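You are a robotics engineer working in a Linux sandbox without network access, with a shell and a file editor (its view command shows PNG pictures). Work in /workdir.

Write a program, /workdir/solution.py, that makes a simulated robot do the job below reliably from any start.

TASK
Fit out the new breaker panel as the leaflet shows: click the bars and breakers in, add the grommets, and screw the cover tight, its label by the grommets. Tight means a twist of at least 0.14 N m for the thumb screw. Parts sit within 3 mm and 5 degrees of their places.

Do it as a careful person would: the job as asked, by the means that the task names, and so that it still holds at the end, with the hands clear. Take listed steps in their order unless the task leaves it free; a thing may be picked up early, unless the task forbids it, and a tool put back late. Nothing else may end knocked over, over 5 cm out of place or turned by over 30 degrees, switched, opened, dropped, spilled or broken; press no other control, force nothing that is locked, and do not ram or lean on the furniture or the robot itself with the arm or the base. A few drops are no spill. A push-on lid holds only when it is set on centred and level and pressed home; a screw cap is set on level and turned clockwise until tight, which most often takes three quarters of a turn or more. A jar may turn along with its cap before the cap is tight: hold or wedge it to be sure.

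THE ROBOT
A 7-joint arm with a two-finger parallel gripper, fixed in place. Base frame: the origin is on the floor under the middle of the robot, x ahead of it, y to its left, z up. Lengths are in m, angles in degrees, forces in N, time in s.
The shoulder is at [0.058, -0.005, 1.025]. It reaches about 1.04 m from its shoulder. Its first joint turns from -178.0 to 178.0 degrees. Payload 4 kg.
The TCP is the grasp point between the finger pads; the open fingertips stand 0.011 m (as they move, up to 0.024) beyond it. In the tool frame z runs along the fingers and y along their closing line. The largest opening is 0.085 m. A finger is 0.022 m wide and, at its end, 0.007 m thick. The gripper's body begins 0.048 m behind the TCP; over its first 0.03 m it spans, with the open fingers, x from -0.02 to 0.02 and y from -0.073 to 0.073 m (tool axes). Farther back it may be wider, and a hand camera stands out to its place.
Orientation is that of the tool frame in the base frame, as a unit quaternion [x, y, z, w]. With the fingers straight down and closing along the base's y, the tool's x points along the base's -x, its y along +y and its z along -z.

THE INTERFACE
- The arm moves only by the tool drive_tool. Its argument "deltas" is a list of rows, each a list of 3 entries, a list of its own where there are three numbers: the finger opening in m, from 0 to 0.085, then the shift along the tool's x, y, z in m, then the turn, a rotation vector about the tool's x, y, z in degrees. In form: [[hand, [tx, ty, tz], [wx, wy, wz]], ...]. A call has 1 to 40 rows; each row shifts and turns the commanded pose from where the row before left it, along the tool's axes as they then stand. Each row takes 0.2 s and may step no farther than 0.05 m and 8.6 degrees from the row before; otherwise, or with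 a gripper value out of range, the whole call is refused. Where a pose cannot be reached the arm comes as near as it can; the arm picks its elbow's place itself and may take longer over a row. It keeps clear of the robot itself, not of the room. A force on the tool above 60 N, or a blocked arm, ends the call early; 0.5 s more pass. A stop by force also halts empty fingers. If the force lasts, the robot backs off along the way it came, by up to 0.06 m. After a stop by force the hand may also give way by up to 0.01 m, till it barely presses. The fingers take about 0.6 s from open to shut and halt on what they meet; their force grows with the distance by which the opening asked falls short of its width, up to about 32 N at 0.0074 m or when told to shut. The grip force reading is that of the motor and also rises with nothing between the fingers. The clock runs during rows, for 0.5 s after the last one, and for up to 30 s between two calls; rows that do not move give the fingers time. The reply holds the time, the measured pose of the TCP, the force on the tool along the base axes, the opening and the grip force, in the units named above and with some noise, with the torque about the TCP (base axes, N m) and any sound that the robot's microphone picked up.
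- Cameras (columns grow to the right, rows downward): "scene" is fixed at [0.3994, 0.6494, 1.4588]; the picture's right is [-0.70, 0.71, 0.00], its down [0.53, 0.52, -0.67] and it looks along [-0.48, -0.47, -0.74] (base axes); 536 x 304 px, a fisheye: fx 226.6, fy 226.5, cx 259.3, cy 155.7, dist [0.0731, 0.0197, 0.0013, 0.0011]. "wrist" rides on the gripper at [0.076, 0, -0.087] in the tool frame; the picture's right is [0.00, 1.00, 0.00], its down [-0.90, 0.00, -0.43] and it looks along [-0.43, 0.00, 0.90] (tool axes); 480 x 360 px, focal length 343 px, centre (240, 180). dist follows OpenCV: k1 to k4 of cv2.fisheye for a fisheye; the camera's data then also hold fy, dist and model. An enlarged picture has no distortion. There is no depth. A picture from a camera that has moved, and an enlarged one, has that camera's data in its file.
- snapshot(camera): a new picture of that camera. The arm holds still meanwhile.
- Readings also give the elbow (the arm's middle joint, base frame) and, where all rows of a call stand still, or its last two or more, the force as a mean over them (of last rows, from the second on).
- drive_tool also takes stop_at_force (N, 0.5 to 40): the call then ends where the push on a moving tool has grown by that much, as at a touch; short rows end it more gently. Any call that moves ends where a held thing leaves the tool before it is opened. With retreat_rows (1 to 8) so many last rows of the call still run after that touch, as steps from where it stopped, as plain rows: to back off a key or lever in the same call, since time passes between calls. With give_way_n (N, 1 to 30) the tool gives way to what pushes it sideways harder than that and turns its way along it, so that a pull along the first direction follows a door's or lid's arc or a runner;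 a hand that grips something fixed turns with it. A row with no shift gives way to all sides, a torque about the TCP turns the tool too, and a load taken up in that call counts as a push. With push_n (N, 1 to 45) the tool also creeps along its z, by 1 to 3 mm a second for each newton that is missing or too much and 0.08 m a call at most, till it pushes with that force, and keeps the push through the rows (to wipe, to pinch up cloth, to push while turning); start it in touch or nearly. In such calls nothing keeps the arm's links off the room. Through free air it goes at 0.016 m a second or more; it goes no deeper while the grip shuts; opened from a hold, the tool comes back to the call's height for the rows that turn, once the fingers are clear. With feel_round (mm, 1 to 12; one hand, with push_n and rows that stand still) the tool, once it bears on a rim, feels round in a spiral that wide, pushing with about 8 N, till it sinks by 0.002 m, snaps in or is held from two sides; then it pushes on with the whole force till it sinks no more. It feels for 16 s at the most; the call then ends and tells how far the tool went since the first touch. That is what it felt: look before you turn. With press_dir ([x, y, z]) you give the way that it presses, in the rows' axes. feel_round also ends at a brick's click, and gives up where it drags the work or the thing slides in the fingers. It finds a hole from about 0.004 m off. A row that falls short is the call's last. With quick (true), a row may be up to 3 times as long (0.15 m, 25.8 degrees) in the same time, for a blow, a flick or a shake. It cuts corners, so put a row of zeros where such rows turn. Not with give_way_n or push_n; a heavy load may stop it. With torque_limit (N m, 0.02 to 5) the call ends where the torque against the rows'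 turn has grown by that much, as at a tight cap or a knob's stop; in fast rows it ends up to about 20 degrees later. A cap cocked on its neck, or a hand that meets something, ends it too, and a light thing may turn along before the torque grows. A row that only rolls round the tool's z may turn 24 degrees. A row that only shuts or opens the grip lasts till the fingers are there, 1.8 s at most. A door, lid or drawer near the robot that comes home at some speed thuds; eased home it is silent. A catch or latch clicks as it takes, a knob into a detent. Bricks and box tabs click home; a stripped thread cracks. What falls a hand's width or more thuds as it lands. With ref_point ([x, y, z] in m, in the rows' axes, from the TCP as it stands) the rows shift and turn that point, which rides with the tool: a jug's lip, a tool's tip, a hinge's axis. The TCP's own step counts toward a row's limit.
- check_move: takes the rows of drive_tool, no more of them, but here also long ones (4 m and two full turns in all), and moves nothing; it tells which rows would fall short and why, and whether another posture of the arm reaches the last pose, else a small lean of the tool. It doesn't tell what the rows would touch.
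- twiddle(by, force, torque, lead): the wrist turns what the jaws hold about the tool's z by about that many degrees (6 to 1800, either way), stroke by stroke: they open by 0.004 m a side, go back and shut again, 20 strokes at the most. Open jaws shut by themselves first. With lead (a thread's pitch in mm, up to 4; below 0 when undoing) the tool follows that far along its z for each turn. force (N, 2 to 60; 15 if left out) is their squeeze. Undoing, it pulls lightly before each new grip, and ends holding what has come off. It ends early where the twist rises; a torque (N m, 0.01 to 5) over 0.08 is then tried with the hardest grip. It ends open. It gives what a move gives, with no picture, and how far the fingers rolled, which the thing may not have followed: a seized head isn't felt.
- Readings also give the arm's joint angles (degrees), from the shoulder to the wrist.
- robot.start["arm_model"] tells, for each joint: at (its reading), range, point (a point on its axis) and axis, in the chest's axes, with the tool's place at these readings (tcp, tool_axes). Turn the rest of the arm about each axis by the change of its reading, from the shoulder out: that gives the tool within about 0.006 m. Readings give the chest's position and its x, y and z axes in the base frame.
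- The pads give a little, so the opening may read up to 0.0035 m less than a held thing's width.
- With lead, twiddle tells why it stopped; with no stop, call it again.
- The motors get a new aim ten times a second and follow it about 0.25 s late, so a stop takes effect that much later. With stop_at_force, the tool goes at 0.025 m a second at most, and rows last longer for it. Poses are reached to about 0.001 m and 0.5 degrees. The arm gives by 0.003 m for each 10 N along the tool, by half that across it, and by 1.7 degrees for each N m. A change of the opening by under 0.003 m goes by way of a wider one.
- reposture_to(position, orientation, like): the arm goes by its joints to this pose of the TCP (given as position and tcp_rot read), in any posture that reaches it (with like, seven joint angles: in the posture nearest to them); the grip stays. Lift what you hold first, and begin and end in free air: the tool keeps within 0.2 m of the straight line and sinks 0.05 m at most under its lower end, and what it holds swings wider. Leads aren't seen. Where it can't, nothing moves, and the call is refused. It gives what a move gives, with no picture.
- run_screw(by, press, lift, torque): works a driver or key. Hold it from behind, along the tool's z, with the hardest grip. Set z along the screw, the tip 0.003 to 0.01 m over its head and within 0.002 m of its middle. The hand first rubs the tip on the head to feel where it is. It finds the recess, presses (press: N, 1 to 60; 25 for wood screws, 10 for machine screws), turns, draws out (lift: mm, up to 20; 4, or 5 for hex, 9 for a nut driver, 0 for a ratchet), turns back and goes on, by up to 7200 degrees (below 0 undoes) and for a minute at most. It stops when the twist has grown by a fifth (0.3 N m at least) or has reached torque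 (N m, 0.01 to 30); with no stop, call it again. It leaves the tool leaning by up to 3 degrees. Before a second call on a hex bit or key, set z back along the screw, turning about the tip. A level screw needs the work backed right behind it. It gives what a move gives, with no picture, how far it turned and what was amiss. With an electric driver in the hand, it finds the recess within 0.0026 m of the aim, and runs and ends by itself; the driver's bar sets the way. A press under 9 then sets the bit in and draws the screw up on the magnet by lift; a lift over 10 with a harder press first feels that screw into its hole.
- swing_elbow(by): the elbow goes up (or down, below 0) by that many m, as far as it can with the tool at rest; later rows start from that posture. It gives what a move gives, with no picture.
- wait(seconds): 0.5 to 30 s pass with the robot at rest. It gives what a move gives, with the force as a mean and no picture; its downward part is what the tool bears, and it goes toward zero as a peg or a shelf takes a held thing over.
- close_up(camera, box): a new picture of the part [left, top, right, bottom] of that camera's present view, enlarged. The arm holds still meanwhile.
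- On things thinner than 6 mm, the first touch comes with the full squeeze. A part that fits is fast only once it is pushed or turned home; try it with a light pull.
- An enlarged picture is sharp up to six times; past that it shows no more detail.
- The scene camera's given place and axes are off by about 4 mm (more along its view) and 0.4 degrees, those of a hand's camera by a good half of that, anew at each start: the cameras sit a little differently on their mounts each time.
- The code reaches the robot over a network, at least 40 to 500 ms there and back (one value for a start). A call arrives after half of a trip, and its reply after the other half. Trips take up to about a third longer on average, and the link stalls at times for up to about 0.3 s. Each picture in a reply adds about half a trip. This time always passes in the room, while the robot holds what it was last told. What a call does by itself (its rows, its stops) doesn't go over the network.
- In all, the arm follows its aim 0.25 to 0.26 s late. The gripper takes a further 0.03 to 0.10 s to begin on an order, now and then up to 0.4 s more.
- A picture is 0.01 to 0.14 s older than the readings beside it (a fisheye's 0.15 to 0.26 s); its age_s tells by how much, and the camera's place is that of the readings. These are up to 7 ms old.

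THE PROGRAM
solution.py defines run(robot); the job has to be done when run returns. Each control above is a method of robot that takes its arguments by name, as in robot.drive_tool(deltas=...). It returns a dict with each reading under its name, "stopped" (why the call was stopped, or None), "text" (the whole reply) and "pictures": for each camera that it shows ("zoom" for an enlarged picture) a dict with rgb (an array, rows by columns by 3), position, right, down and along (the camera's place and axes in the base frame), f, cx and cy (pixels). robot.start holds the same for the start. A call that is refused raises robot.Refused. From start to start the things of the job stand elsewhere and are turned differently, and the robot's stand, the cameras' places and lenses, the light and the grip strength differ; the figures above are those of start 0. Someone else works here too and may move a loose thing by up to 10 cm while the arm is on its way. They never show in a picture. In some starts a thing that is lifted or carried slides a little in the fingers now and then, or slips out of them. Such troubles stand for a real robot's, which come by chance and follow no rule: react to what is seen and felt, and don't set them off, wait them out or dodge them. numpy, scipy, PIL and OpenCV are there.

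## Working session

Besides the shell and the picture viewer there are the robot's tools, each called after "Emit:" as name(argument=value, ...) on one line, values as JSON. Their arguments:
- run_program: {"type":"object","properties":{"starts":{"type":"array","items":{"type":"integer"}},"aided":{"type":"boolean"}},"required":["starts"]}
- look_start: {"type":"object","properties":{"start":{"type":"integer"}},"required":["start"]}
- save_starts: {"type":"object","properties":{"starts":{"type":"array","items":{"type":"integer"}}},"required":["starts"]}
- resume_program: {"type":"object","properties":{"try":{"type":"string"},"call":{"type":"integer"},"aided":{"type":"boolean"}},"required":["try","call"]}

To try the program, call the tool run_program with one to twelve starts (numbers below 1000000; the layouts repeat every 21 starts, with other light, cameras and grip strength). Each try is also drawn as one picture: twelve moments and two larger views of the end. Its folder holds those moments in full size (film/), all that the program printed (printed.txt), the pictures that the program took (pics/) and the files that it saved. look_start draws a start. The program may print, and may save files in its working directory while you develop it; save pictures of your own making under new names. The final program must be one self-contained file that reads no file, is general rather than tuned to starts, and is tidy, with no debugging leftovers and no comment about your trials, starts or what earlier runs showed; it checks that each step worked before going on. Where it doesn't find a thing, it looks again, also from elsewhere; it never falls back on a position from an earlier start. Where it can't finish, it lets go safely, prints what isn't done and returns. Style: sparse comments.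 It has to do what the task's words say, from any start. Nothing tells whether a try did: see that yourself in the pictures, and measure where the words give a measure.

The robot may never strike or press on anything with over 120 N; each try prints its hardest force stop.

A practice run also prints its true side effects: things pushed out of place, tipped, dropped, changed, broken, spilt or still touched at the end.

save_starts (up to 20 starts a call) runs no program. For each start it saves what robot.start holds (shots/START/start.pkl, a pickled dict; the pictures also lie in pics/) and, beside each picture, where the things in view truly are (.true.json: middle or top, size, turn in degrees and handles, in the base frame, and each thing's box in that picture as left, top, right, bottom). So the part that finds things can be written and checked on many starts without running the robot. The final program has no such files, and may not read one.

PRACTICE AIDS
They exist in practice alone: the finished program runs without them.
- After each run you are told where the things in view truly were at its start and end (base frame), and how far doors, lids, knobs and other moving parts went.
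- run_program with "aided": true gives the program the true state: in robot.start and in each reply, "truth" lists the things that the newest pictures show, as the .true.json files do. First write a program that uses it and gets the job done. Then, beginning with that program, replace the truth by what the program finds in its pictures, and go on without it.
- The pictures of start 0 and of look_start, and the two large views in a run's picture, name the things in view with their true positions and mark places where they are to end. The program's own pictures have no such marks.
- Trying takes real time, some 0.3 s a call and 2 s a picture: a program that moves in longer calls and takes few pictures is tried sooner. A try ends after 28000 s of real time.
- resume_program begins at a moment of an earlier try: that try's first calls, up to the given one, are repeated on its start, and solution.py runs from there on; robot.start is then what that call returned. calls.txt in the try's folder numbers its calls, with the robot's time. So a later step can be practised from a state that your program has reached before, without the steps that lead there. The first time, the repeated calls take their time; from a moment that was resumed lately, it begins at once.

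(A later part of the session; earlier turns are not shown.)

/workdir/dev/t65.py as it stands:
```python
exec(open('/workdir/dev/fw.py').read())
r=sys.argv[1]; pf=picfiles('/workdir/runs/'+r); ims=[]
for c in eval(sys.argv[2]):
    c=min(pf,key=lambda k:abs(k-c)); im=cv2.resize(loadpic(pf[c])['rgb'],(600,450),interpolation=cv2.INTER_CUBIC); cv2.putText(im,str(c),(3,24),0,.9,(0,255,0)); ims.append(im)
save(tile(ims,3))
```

```bash
cd /workdir && cat dev/fw.py | head -60; grep -n snapshot runs/028_start245/calls.txt | awk '{print $1":"$2}' | sed 's/^[0-9]*://' | sed -n 25,110p | tr '\n' ' '
```

```text
import glob, json, pickle, time, sys
SRC=''.join(open(f).read() for f in sorted(glob.glob('/workdir/src/*.py')))
open('/tmp/src_all.py','w').write(SRC); exec(compile(SRC,'/tmp/src_all.py','exec'))
from PIL import Image
def loadpic(f):
    d=json.load(open(f[:-4]+'.json')); d['rgb']=np.array(Image.open(f).convert('RGB')); return d
def save(im,f='my/m.png'): Image.fromarray(np.asarray(im).astype(np.uint8)).save('/workdir/'+f)
def tile(ims,cols):
    h=max(i.shape[0] for i in ims); w=max(i.shape[1] for i in ims); W=np.zeros((h*((len(ims)+cols-1)//cols),w*cols,3),np.uint8)
    for k,i in enumerate(ims): W[k//cols*h:k//cols*h+i.shape[0],k%cols*w:k%cols*w+i.shape[1]]=i
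    return W
class FakeArm:
    def __init__(s): s.mount=Pose(); s.gain=1; s.tone=TABLE_TONE; s.width=0.085; s.lens=Pose([0.076,0,-0.0876],np.array([[0,1,0],[-0.9028,0,-0.43],[-0.43,0,0.9028]]).T)
    def view(s,pic,width=0.085):
        if isinstance(pic,str): pic=loadpic(pic)
        s.pose=s.reading=camera_pose(pic)*s.lens.inverse(); s.bias=EYE; s.width=width; return View(pic,s)
def draw(view,items,k=2,im=None):
    if im is None: im=cv2.resize(view.rgb,None,fx=k,fy=k,interpolation=cv2.INTER_CUBIC)
    for shape,pose,*c in items:
        rows=view.outline(shape,pose)
        for (u,v) in view.project(pose.of(rows[:,:3]))[0]:
            cv2.circle(im,(int(round((u+.5)*k-.5)),int(round((v+.5)*k-.5))),1 if k>1.5 else 0,c[0] if c else (255,0,255),-1)
    return im
PAL=np.array([(200,160,110),(255,240,190),(130,130,140),(0,0,0),(255,0,0),(0,0,255),(255,255,0),(0,170,0),(255,255,255),(190,130,0),(150,220,255),(255,0,255)],np.uint8)
RUNS=sorted(glob.glob('/workdir/runs/011_start*')+glob.glob('/workdir/runs/012_start*'))
def loadrun(r):
    a=FakeArm(); fs=sorted(glob.glob(r+'/pics/*_wrist.png'))[1:]
    c=pickle.load(open(r+'/cal.pkl','rb')); a.mount=Pose(*c['mount'])
    vs=[a.view(f) for f in fs[-13:]]
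    a.tone=np.median([v.tone for v in vs[:6]],0); vs=[a.view(f) for f in fs[-13:]]
    return a,vs,Pose(*c['panel'])
SHAPES={s.name:s for s in list(globals().values()) if isinstance(s,Shape)}
def loaditems(r): return [(SHAPES[n],Pose(p,R)) for n,p,R in pickle.load(open(r+'/items.pkl','rb'))]
np.set_printoptions(suppress=True,linewidth=250,precision=2)
def fmt(a):
    if isinstance(a,(float,np.floating)): return '%.3g'%a
    if isinstance(a,np.ndarray): return '['+' '.join('%.*f'%(1 if np.abs(a).max()>1.01 else 3,x) for x in a.ravel())+']'
    if isinstance(a,list): return '['+' '.join(map(fmt,a))+']'
    return str(a)
QUIET=[0]
def log(*a):
    if not QUIET[0]: print(*map(fmt,a))
def keep(*a): pass
note=keep
class Dummy:
    Refused=KeyError
    def __init__(s,n): s.start=pickle.load(open(f'/workdir/shots/{n}/start.pkl','rb'))
def job_of(r):
    n=int(r.split('start')[1])%21; s=Fitter(Dummy(n)); items=loaditems(r); s.panel=items[0][1]; s.table=s.panel.p[2]-0.0004; s.surveyed=True
    for sh,p in items[1:]: next(t for t in s.things if t.shape is sh and t.pose is None).pose=p
    return s
def picfiles(r):
    calls=[l.split() for l in open(r+'/calls.txt') if l.split()[0].isdigit()]
    calls=[int(c[0]) for c in calls if c[3] in ('snapshot','close_up')]
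    fs=sorted([f for f in glob.glob(r+'/pics/*.png') if not f.split('/')[-1].startswith('000')],key=lambda f:int(f.split('/')[-1].split('_')[0]))
    return dict(zip(calls[len(calls)-len(fs):],fs))
def keeps(r):
    out=[]; f=open(r+'/keep.pkl','rb'); pf=picfiles(r)
    while True:
        try: d=pickle.load(f)
103:184.6 105:190.6 107:193.2 109:203.7 118:215.5 129:228.7 131:233.4 139:245.6 148:256.9 150:260.9 159:274.9 170:288.1 172:292.1 181:306.1 192:318.9 194:322.1 203:337.2 212:348.6 214:352.4 221:366.2 233:384.0 235:387.3 243:400.8 254:413.6 256:419.8 264:435.3 275:448.1 277:454.0 287:466.3 289:469.1 291:475.2 293:478.0 295:491.1 303:501.5 310:510.3 317:525.0 326:535.9 328:543.0 337:554.4 345:565.8 353:575.8 359:583.9 361:591.4 369:601.7 376:612.0 384:622.2 395:635.4 397:641.3 405:652.0 416:664.8 418:666.9 420:669.3 422:673.6 424:676.0 426:686.4 438:704.6 440:707.0 442:713.4 444:715.6 446:726.4 459:745.1 461:747.5 463:754.8 465:757.2 467:770.0 479:787.4 481:789.7 483:796.8 485:799.0 487:809.8 500:826.6 502:828.6 504:835.6 506:837.6 508:849.8 521:866.3 523:868.7 525:875.5 527:877.7 529:888.2 542:904.8 544:907.1 546:913.1 548:915.4 550:922.9 561:939.9 
```

```bash
cd /workdir && python3 dev/t65.py 028_start245 "[221,233,243,254,264,275,289,293,303,310,317,326]"
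```

```text
(no output)
```

View /workdir/my/m.png

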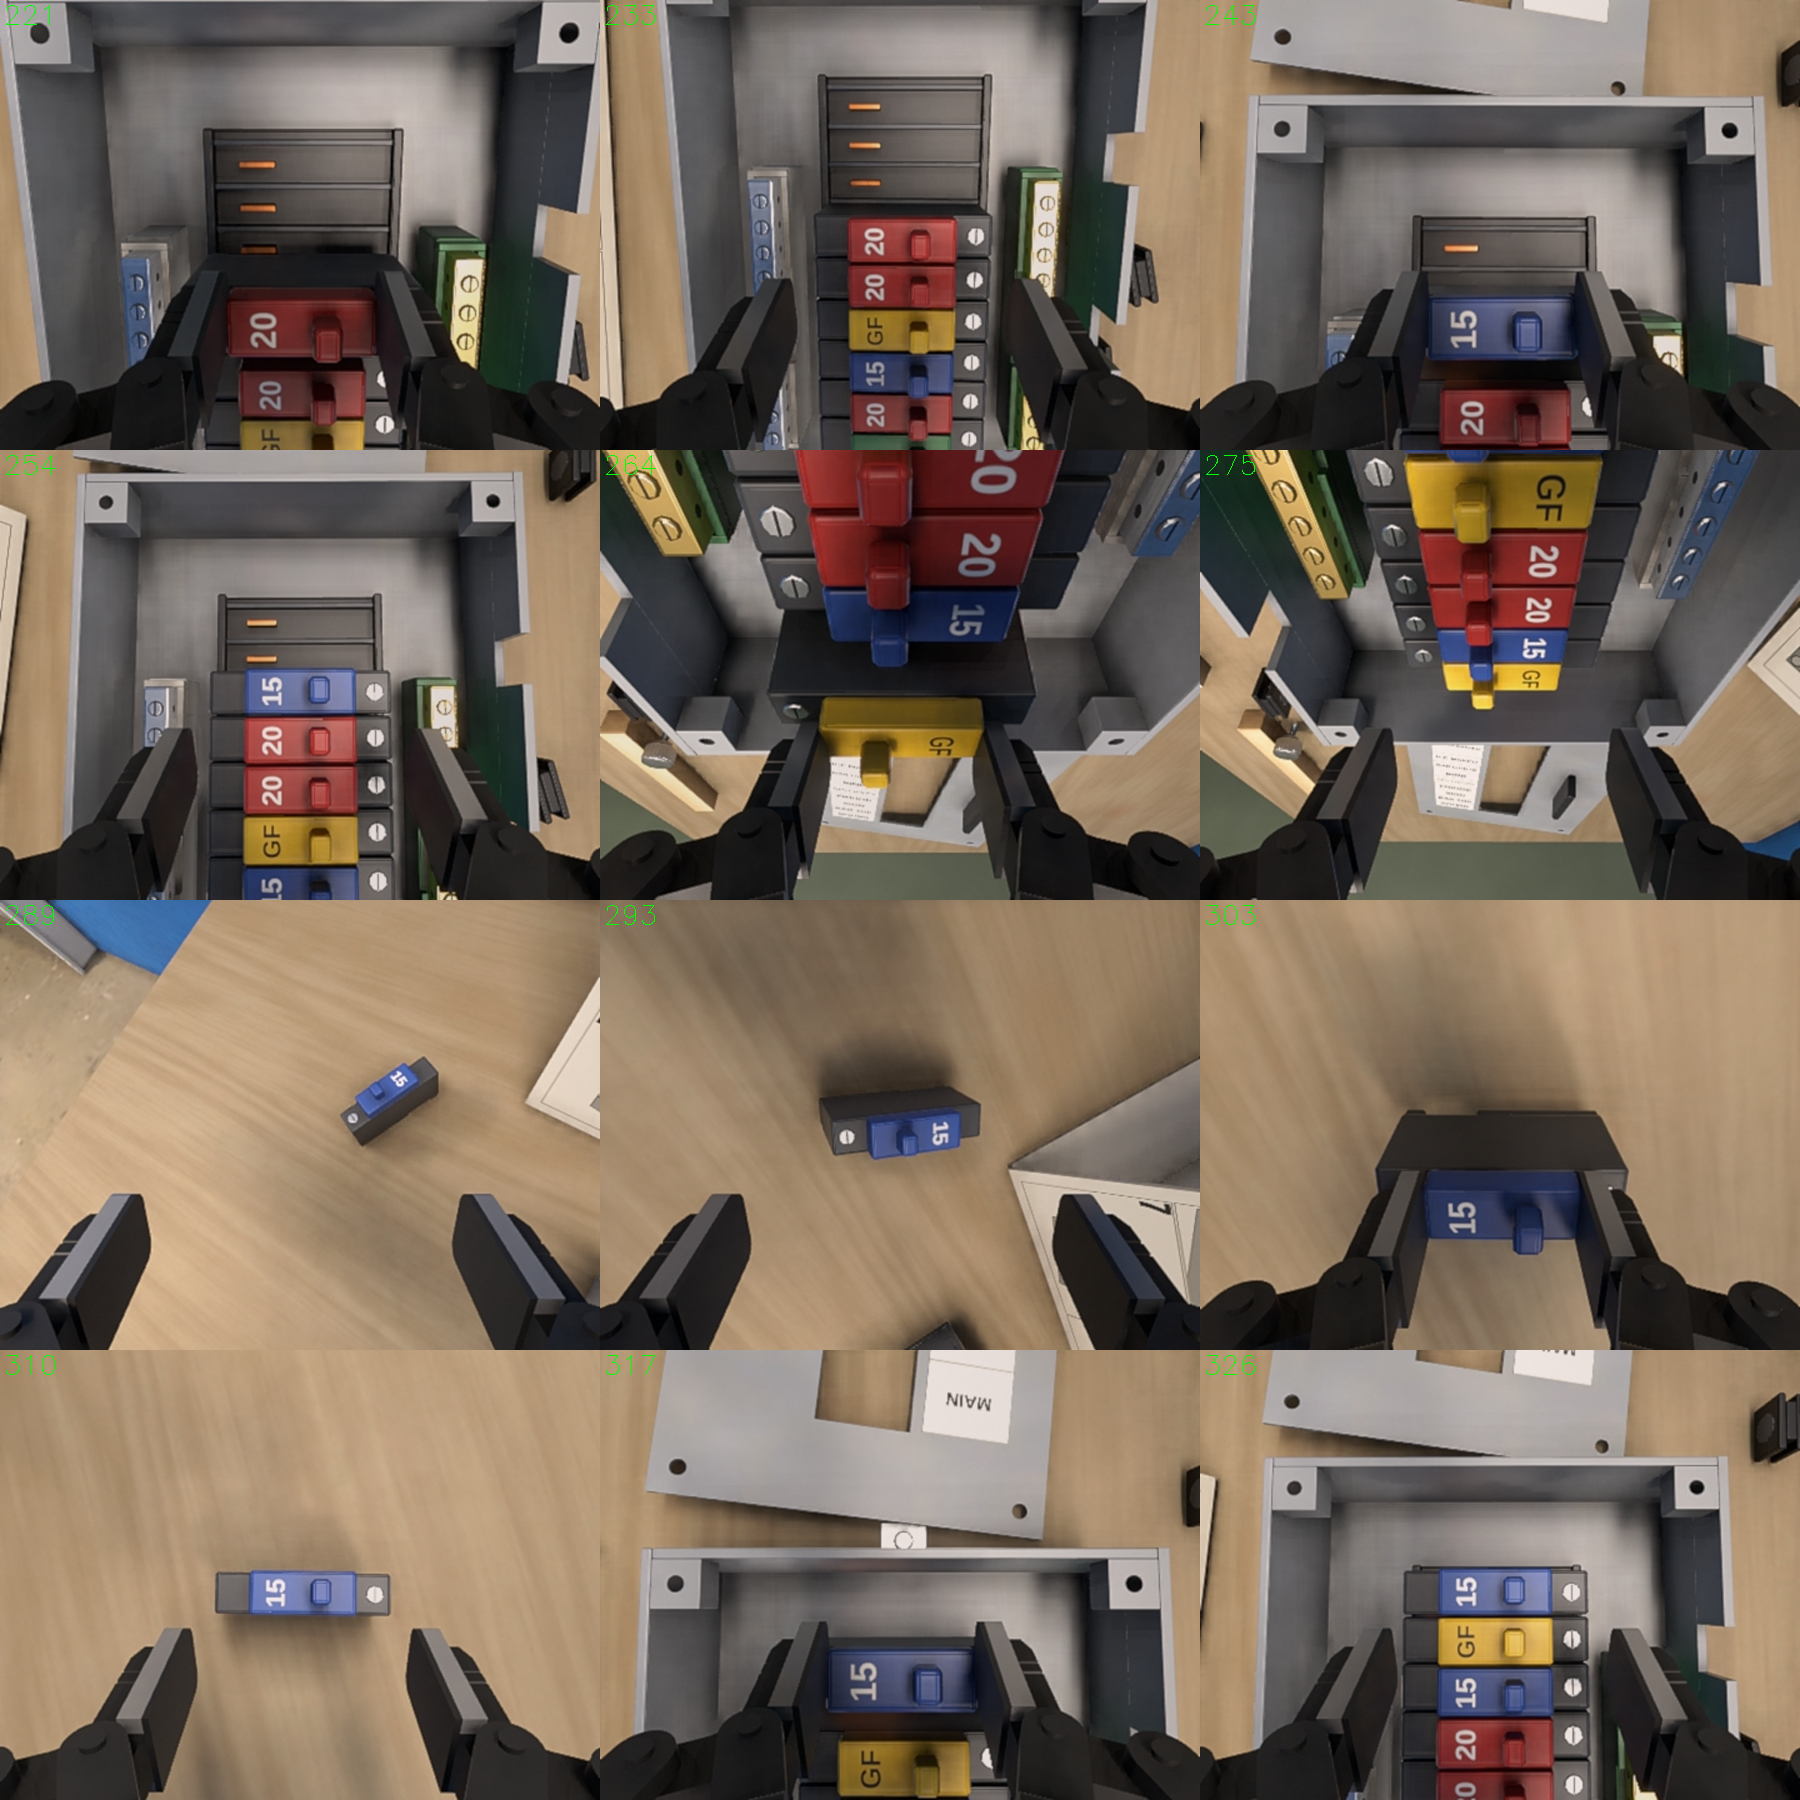

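```bash
cd /workdir && python3 dev/t65.py 028_start245 "[418,420,422,426,438,440,442,446,459,461,463,467]"; cp my/m.png my/m1.png;  python3 dev/t65.py 028_start245 "[487,500,508,521,529,542,544,548,550,561,563,567]"; sed -n 415,570p runs/028_start245/calls.txt | awk '{printf "%s:%s%s ", $1,$2,($4=="snapshot"?"S":"")}'
```

```text
415:664.7 416:664.8S 417:666.8 418:666.9S 419:669.2 420:669.3S 421:673.5 422:673.6S 423:675.9 424:676.0S 425:686.3 426:686.4S 427:688.0 428:690.4 429:691.4 430:692.2 431:695.1 432:695.9 433:696.7 434:698.2 435:699.8 436:701.2 437:704.6 438:704.6S 439:706.9 440:707.0S 441:713.3 442:713.4S 443:715.5 444:715.6S 445:726.3 446:726.4S 447:727.9 448:730.2 449:731.2 450:732.1 451:732.9 452:735.9 453:736.6 454:737.4 455:739.0 456:740.5 457:741.9 458:745.1 459:745.1S 460:747.4 461:747.5S 462:754.8 463:754.8S 464:757.2 465:757.2S 466:769.9 467:770.0S 468:771.5 469:773.8 470:774.8 471:775.5 472:777.7 473:778.4 474:779.2 475:780.8 476:782.3 477:783.9 478:787.3 479:787.4S 480:789.7 481:789.7S 482:796.7 483:796.8S 484:798.9 485:799.0S 486:809.8 487:809.8S 488:811.5 489:813.6 490:814.6 491:815.6 492:816.5 493:818.0 494:818.8 495:819.6 496:821.2 497:822.7 498:824.1 499:826.5 500:826.6S 501:828.5 502:828.6S 503:835.6 504:835.6S 505:837.6 506:837.6S 507:849.8 508:849.8S 509:851.3 510:853.5 511:854.5 512:855.5 513:856.2 514:857.8 515:858.5 516:859.3 517:860.9 518:862.5 519:863.8 520:866.2 521:866.3S 522:868.6 523:868.7S 524:875.5 525:875.5S 526:877.7 527:877.7S 528:888.2 529:888.2S 530:889.7 531:891.9 532:892.9 533:893.9 534:894.6 535:896.2 536:897.0 537:897.7 538:899.3 539:900.9 540:902.3 541:904.7 542:904.8S 543:907.0 544:907.1S 545:913.1 546:913.1S 547:915.4 548:915.4S 549:922.8 550:922.9S 551:924.4 552:926.7 553:927.6 554:928.6 555:929.6 556:930.4 557:935.2 558:936.2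 559:937.6 560:939.8 561:939.9S 562:942.0 563:942.1S 564:949.3 565:949.4S 566:951.7 567:951.8S 568:957.8 569:959.6 570:959.6S 
```

View /workdir/my/m1.png

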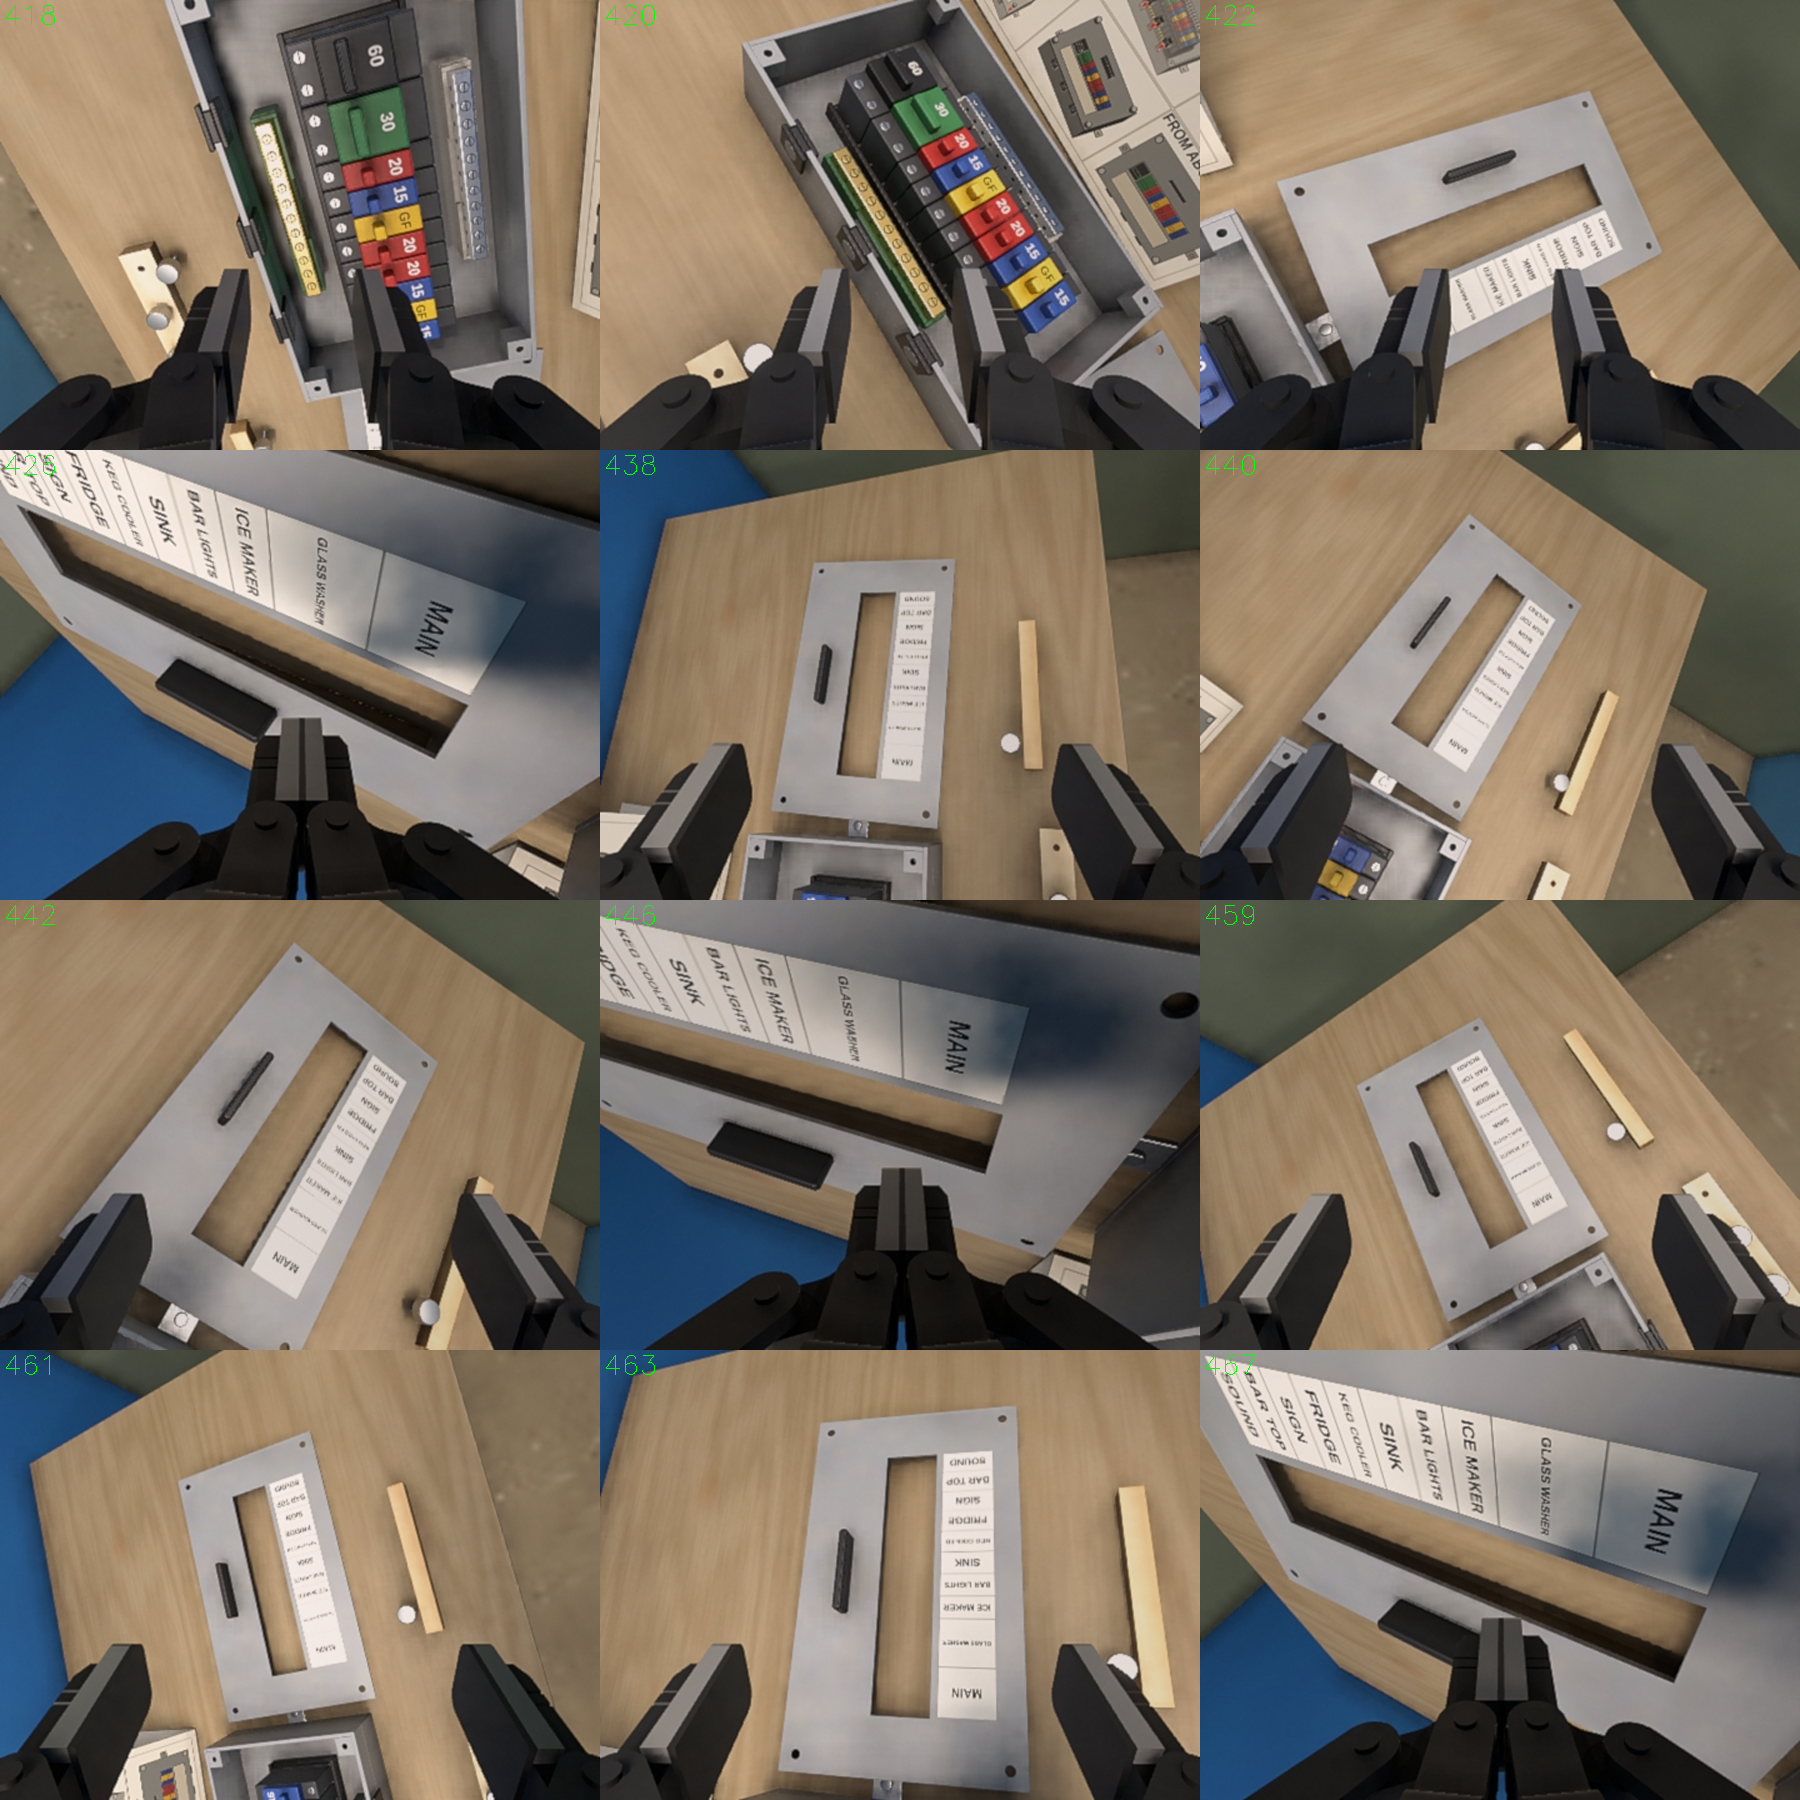

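View /workdir/my/m.png

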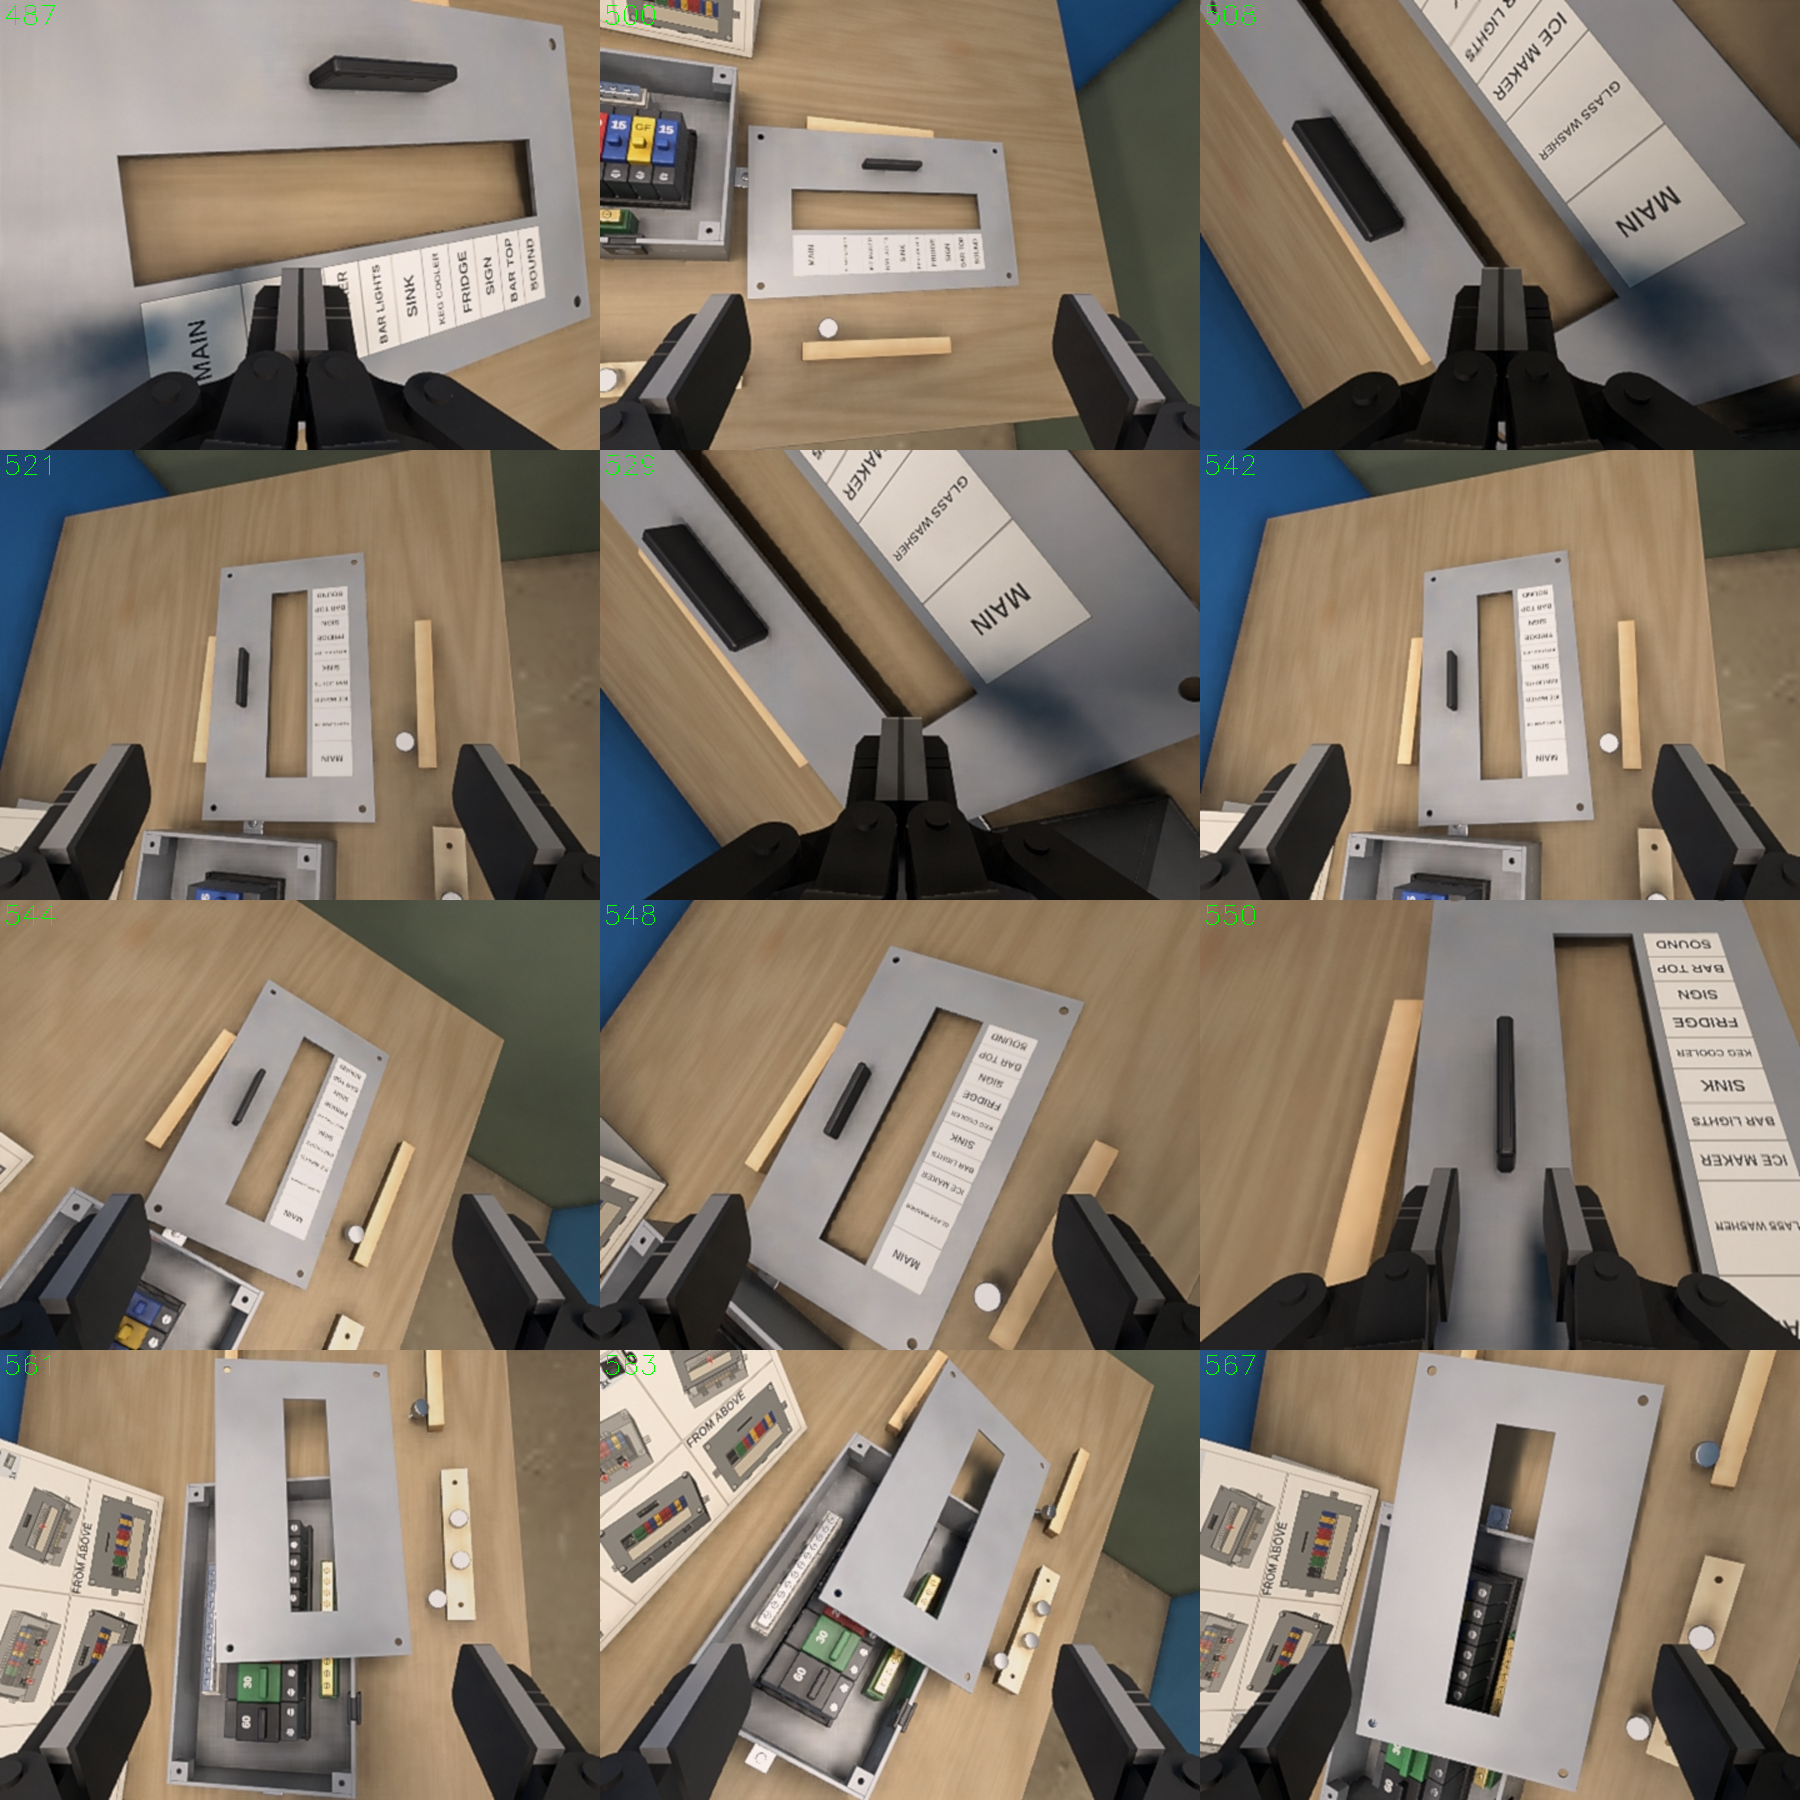

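```bash
cd /workdir && grep -l "DROP cover" runs/*/log.txt; grep -B3 -A3 "DROP cover" runs/*/log.txt | cut -c1-260 | head -70; ls runs/*/log.txt | wc -l; grep -h "DROP" runs/02*/log.txt | awk '{for(i=1;i<=NF;i++) if($i=="DROP") print $(i+1),$(i+2)}' | sed 's/\[.*//' | sort | uniq -c; python3 dev/t65.py 028_start245 "[561,565,567,570,580,600,640,760,1000,1200,1340,1425]"
```

```text
runs/018_start21/log.txt
runs/018_start33/log.txt
runs/018_start49/log.txt
runs/025_start203/log.txt
runs/026_start224/log.txt
runs/018_start21/log.txt-392 770/73  inspect cover 0.871 0.963 0.664 [0.049 0.236 0.000] -0.014
runs/018_start21/log.txt-398 781/73  grip 45.3 [-0.8 -0.5 1.5] [-0.260 0.210 0.370]
runs/018_start21/log.txt-399 784/74  carry False [0.500 1.000 0.800] [0.137 0.162 0.193 0.193 0.193 0.164 0.121 0.0601 0.0391] stopped in row 13: the held thing left the tool; the commanded pose is now the measured one
runs/018_start21/log.txt:399 784/74  DROP cover [264.4 -37.7 176.7] 0.034 
runs/018_start21/log.txt-400 786/74 MISHAP the cover slipped out of the fingers
runs/018_start21/log.txt-405 793/74  review grommet 2 1.07 0.812 0.163 0.426 [-0.283 -0.471 -0.000]
runs/018_start21/log.txt-405 793/74  review thumb screw 2 0.355 0.751 0.812 0.431 [-0.912 0.192 -0.000]
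--
runs/018_start33/log.txt-396 805/89  inspect cover 0.864 0.988 0.772 [-0.067 0.467 -0.000] 0.0231
runs/018_start33/log.txt-402 815/89  grip 70.1 [0.306 0.813 0.960] [-0.350 0.080 0.380]
runs/018_start33/log.txt-403 820/89  carry False [-0.1 -1.4 2.5] [0.141 0.159 0.159 0.153 0.152 0.112] stopped in row 17: the held thing left the tool; the commanded pose is now the measured one
runs/018_start33/log.txt:403 820/89  DROP cover [195.5 -21.3 145.0] 0.059 
runs/018_start33/log.txt-404 821/89 MISHAP the cover slipped out of the fingers
runs/018_start33/log.txt-409 829/89  review grommet 2 1.15 0.756 0.0966 0.359 [0.335 -0.602 0.000]
runs/018_start33/log.txt-409 829/90  review grommet 2 0.25 0.826 0.189 0.248 [-1.3 -0.4 0.0]
--
runs/018_start49/log.txt-426 714/83  inspect cover 0.91 0.932 0.715 [0.097 0.401 0.000] 0.0849
runs/018_start49/log.txt-432 722/84  grip 8.1 [0.8 1.4 0.3] [0.0 1.0 0.9]
runs/018_start49/log.txt-433 726/84  carry False [-0.2 -0.6 1.2] [0.0762 0.145 0.165 0.165 0.164 0.16 0.12] stopped in row 14: the held thing left the tool; the commanded pose is now the measured one
runs/018_start49/log.txt:433 726/84  DROP cover [-262.9 33.4 146.6] 0 thud
runs/018_start49/log.txt-434 727/84 MISHAP the cover slipped out of the fingers
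runs/018_start49/log.txt-439 734/84  review grommet 2 1.11 0.687 -0.258 0.263 [-0.917 0.620 0.000]
runs/018_start49/log.txt-439 734/87 
--
runs/025_start203/log.txt-490 918/267  twins 1.35 1.35
runs/025_start203/log.txt-495 925/268  grip 7.8 [-0.658 0.295 -0.147] [0.040 -0.940 0.400]
runs/025_start203/log.txt-496 931/268  carry False [0.2 0.6 -1.5] [0.152 0.155 0.157 0.157 0.151 0.0485] stopped in row 24: the held thing left the tool; the commanded pose is now the measured one
runs/025_start203/log.txt:496 931/268  DROP cover [52.3 -34.8 145.0] 0 thud, thud, thud, thud
runs/025_start203/log.txt-497 932/268 MISHAP the cover slipped out of the fingers
runs/025_start203/log.txt-502 938/269  review grommet 2 1.18 0.769 0.522 0.328 [0.273 -0.829 0.000]
runs/025_start203/log.txt-502 938/269  review grommet 2 1.06 0.76 0.559 0.378 [0.208 -0.764 0.000]
--
runs/026_start224/log.txt-423 756/160  twins 1.34 1.34
runs/026_start224/log.txt-429 765/160  grip 7.8 [-0.540 0.284 0.374] [-0.600 0.280 -0.190]
runs/026_start224/log.txt-430 770/161  carry False [-0.100 0.300 0.100] [0.143 0.15 0.153 0.153 0.133 0.07 0.049] stopped in row 19: the held thing left the tool; the commanded pose is now the measured one
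runs/026_start224/log.txt:430 770/161  DROP cover [104.6 -32.6 130.8] 0 
runs/026_start224/log.txt-431 771/161 MISHAP the cover slipped out of the fingers
runs/026_start224/log.txt-436 777/162  review grommet 2 1.06 0.796 0.264 0.272 [0.893 -0.535 0.000]
runs/026_start224/log.txt-436 777/162  review grommet 2 1.08 0.817 0.218 0.424 [0.967 0.277 0.000]
100
      4 blue breaker
      2 cover 
      2 double breaker
      1 grommet 
      1 ground bar
      2 main breaker
      3 neutral bar
      3 red breaker
     13 thumb screw
      3 yellow breaker
```

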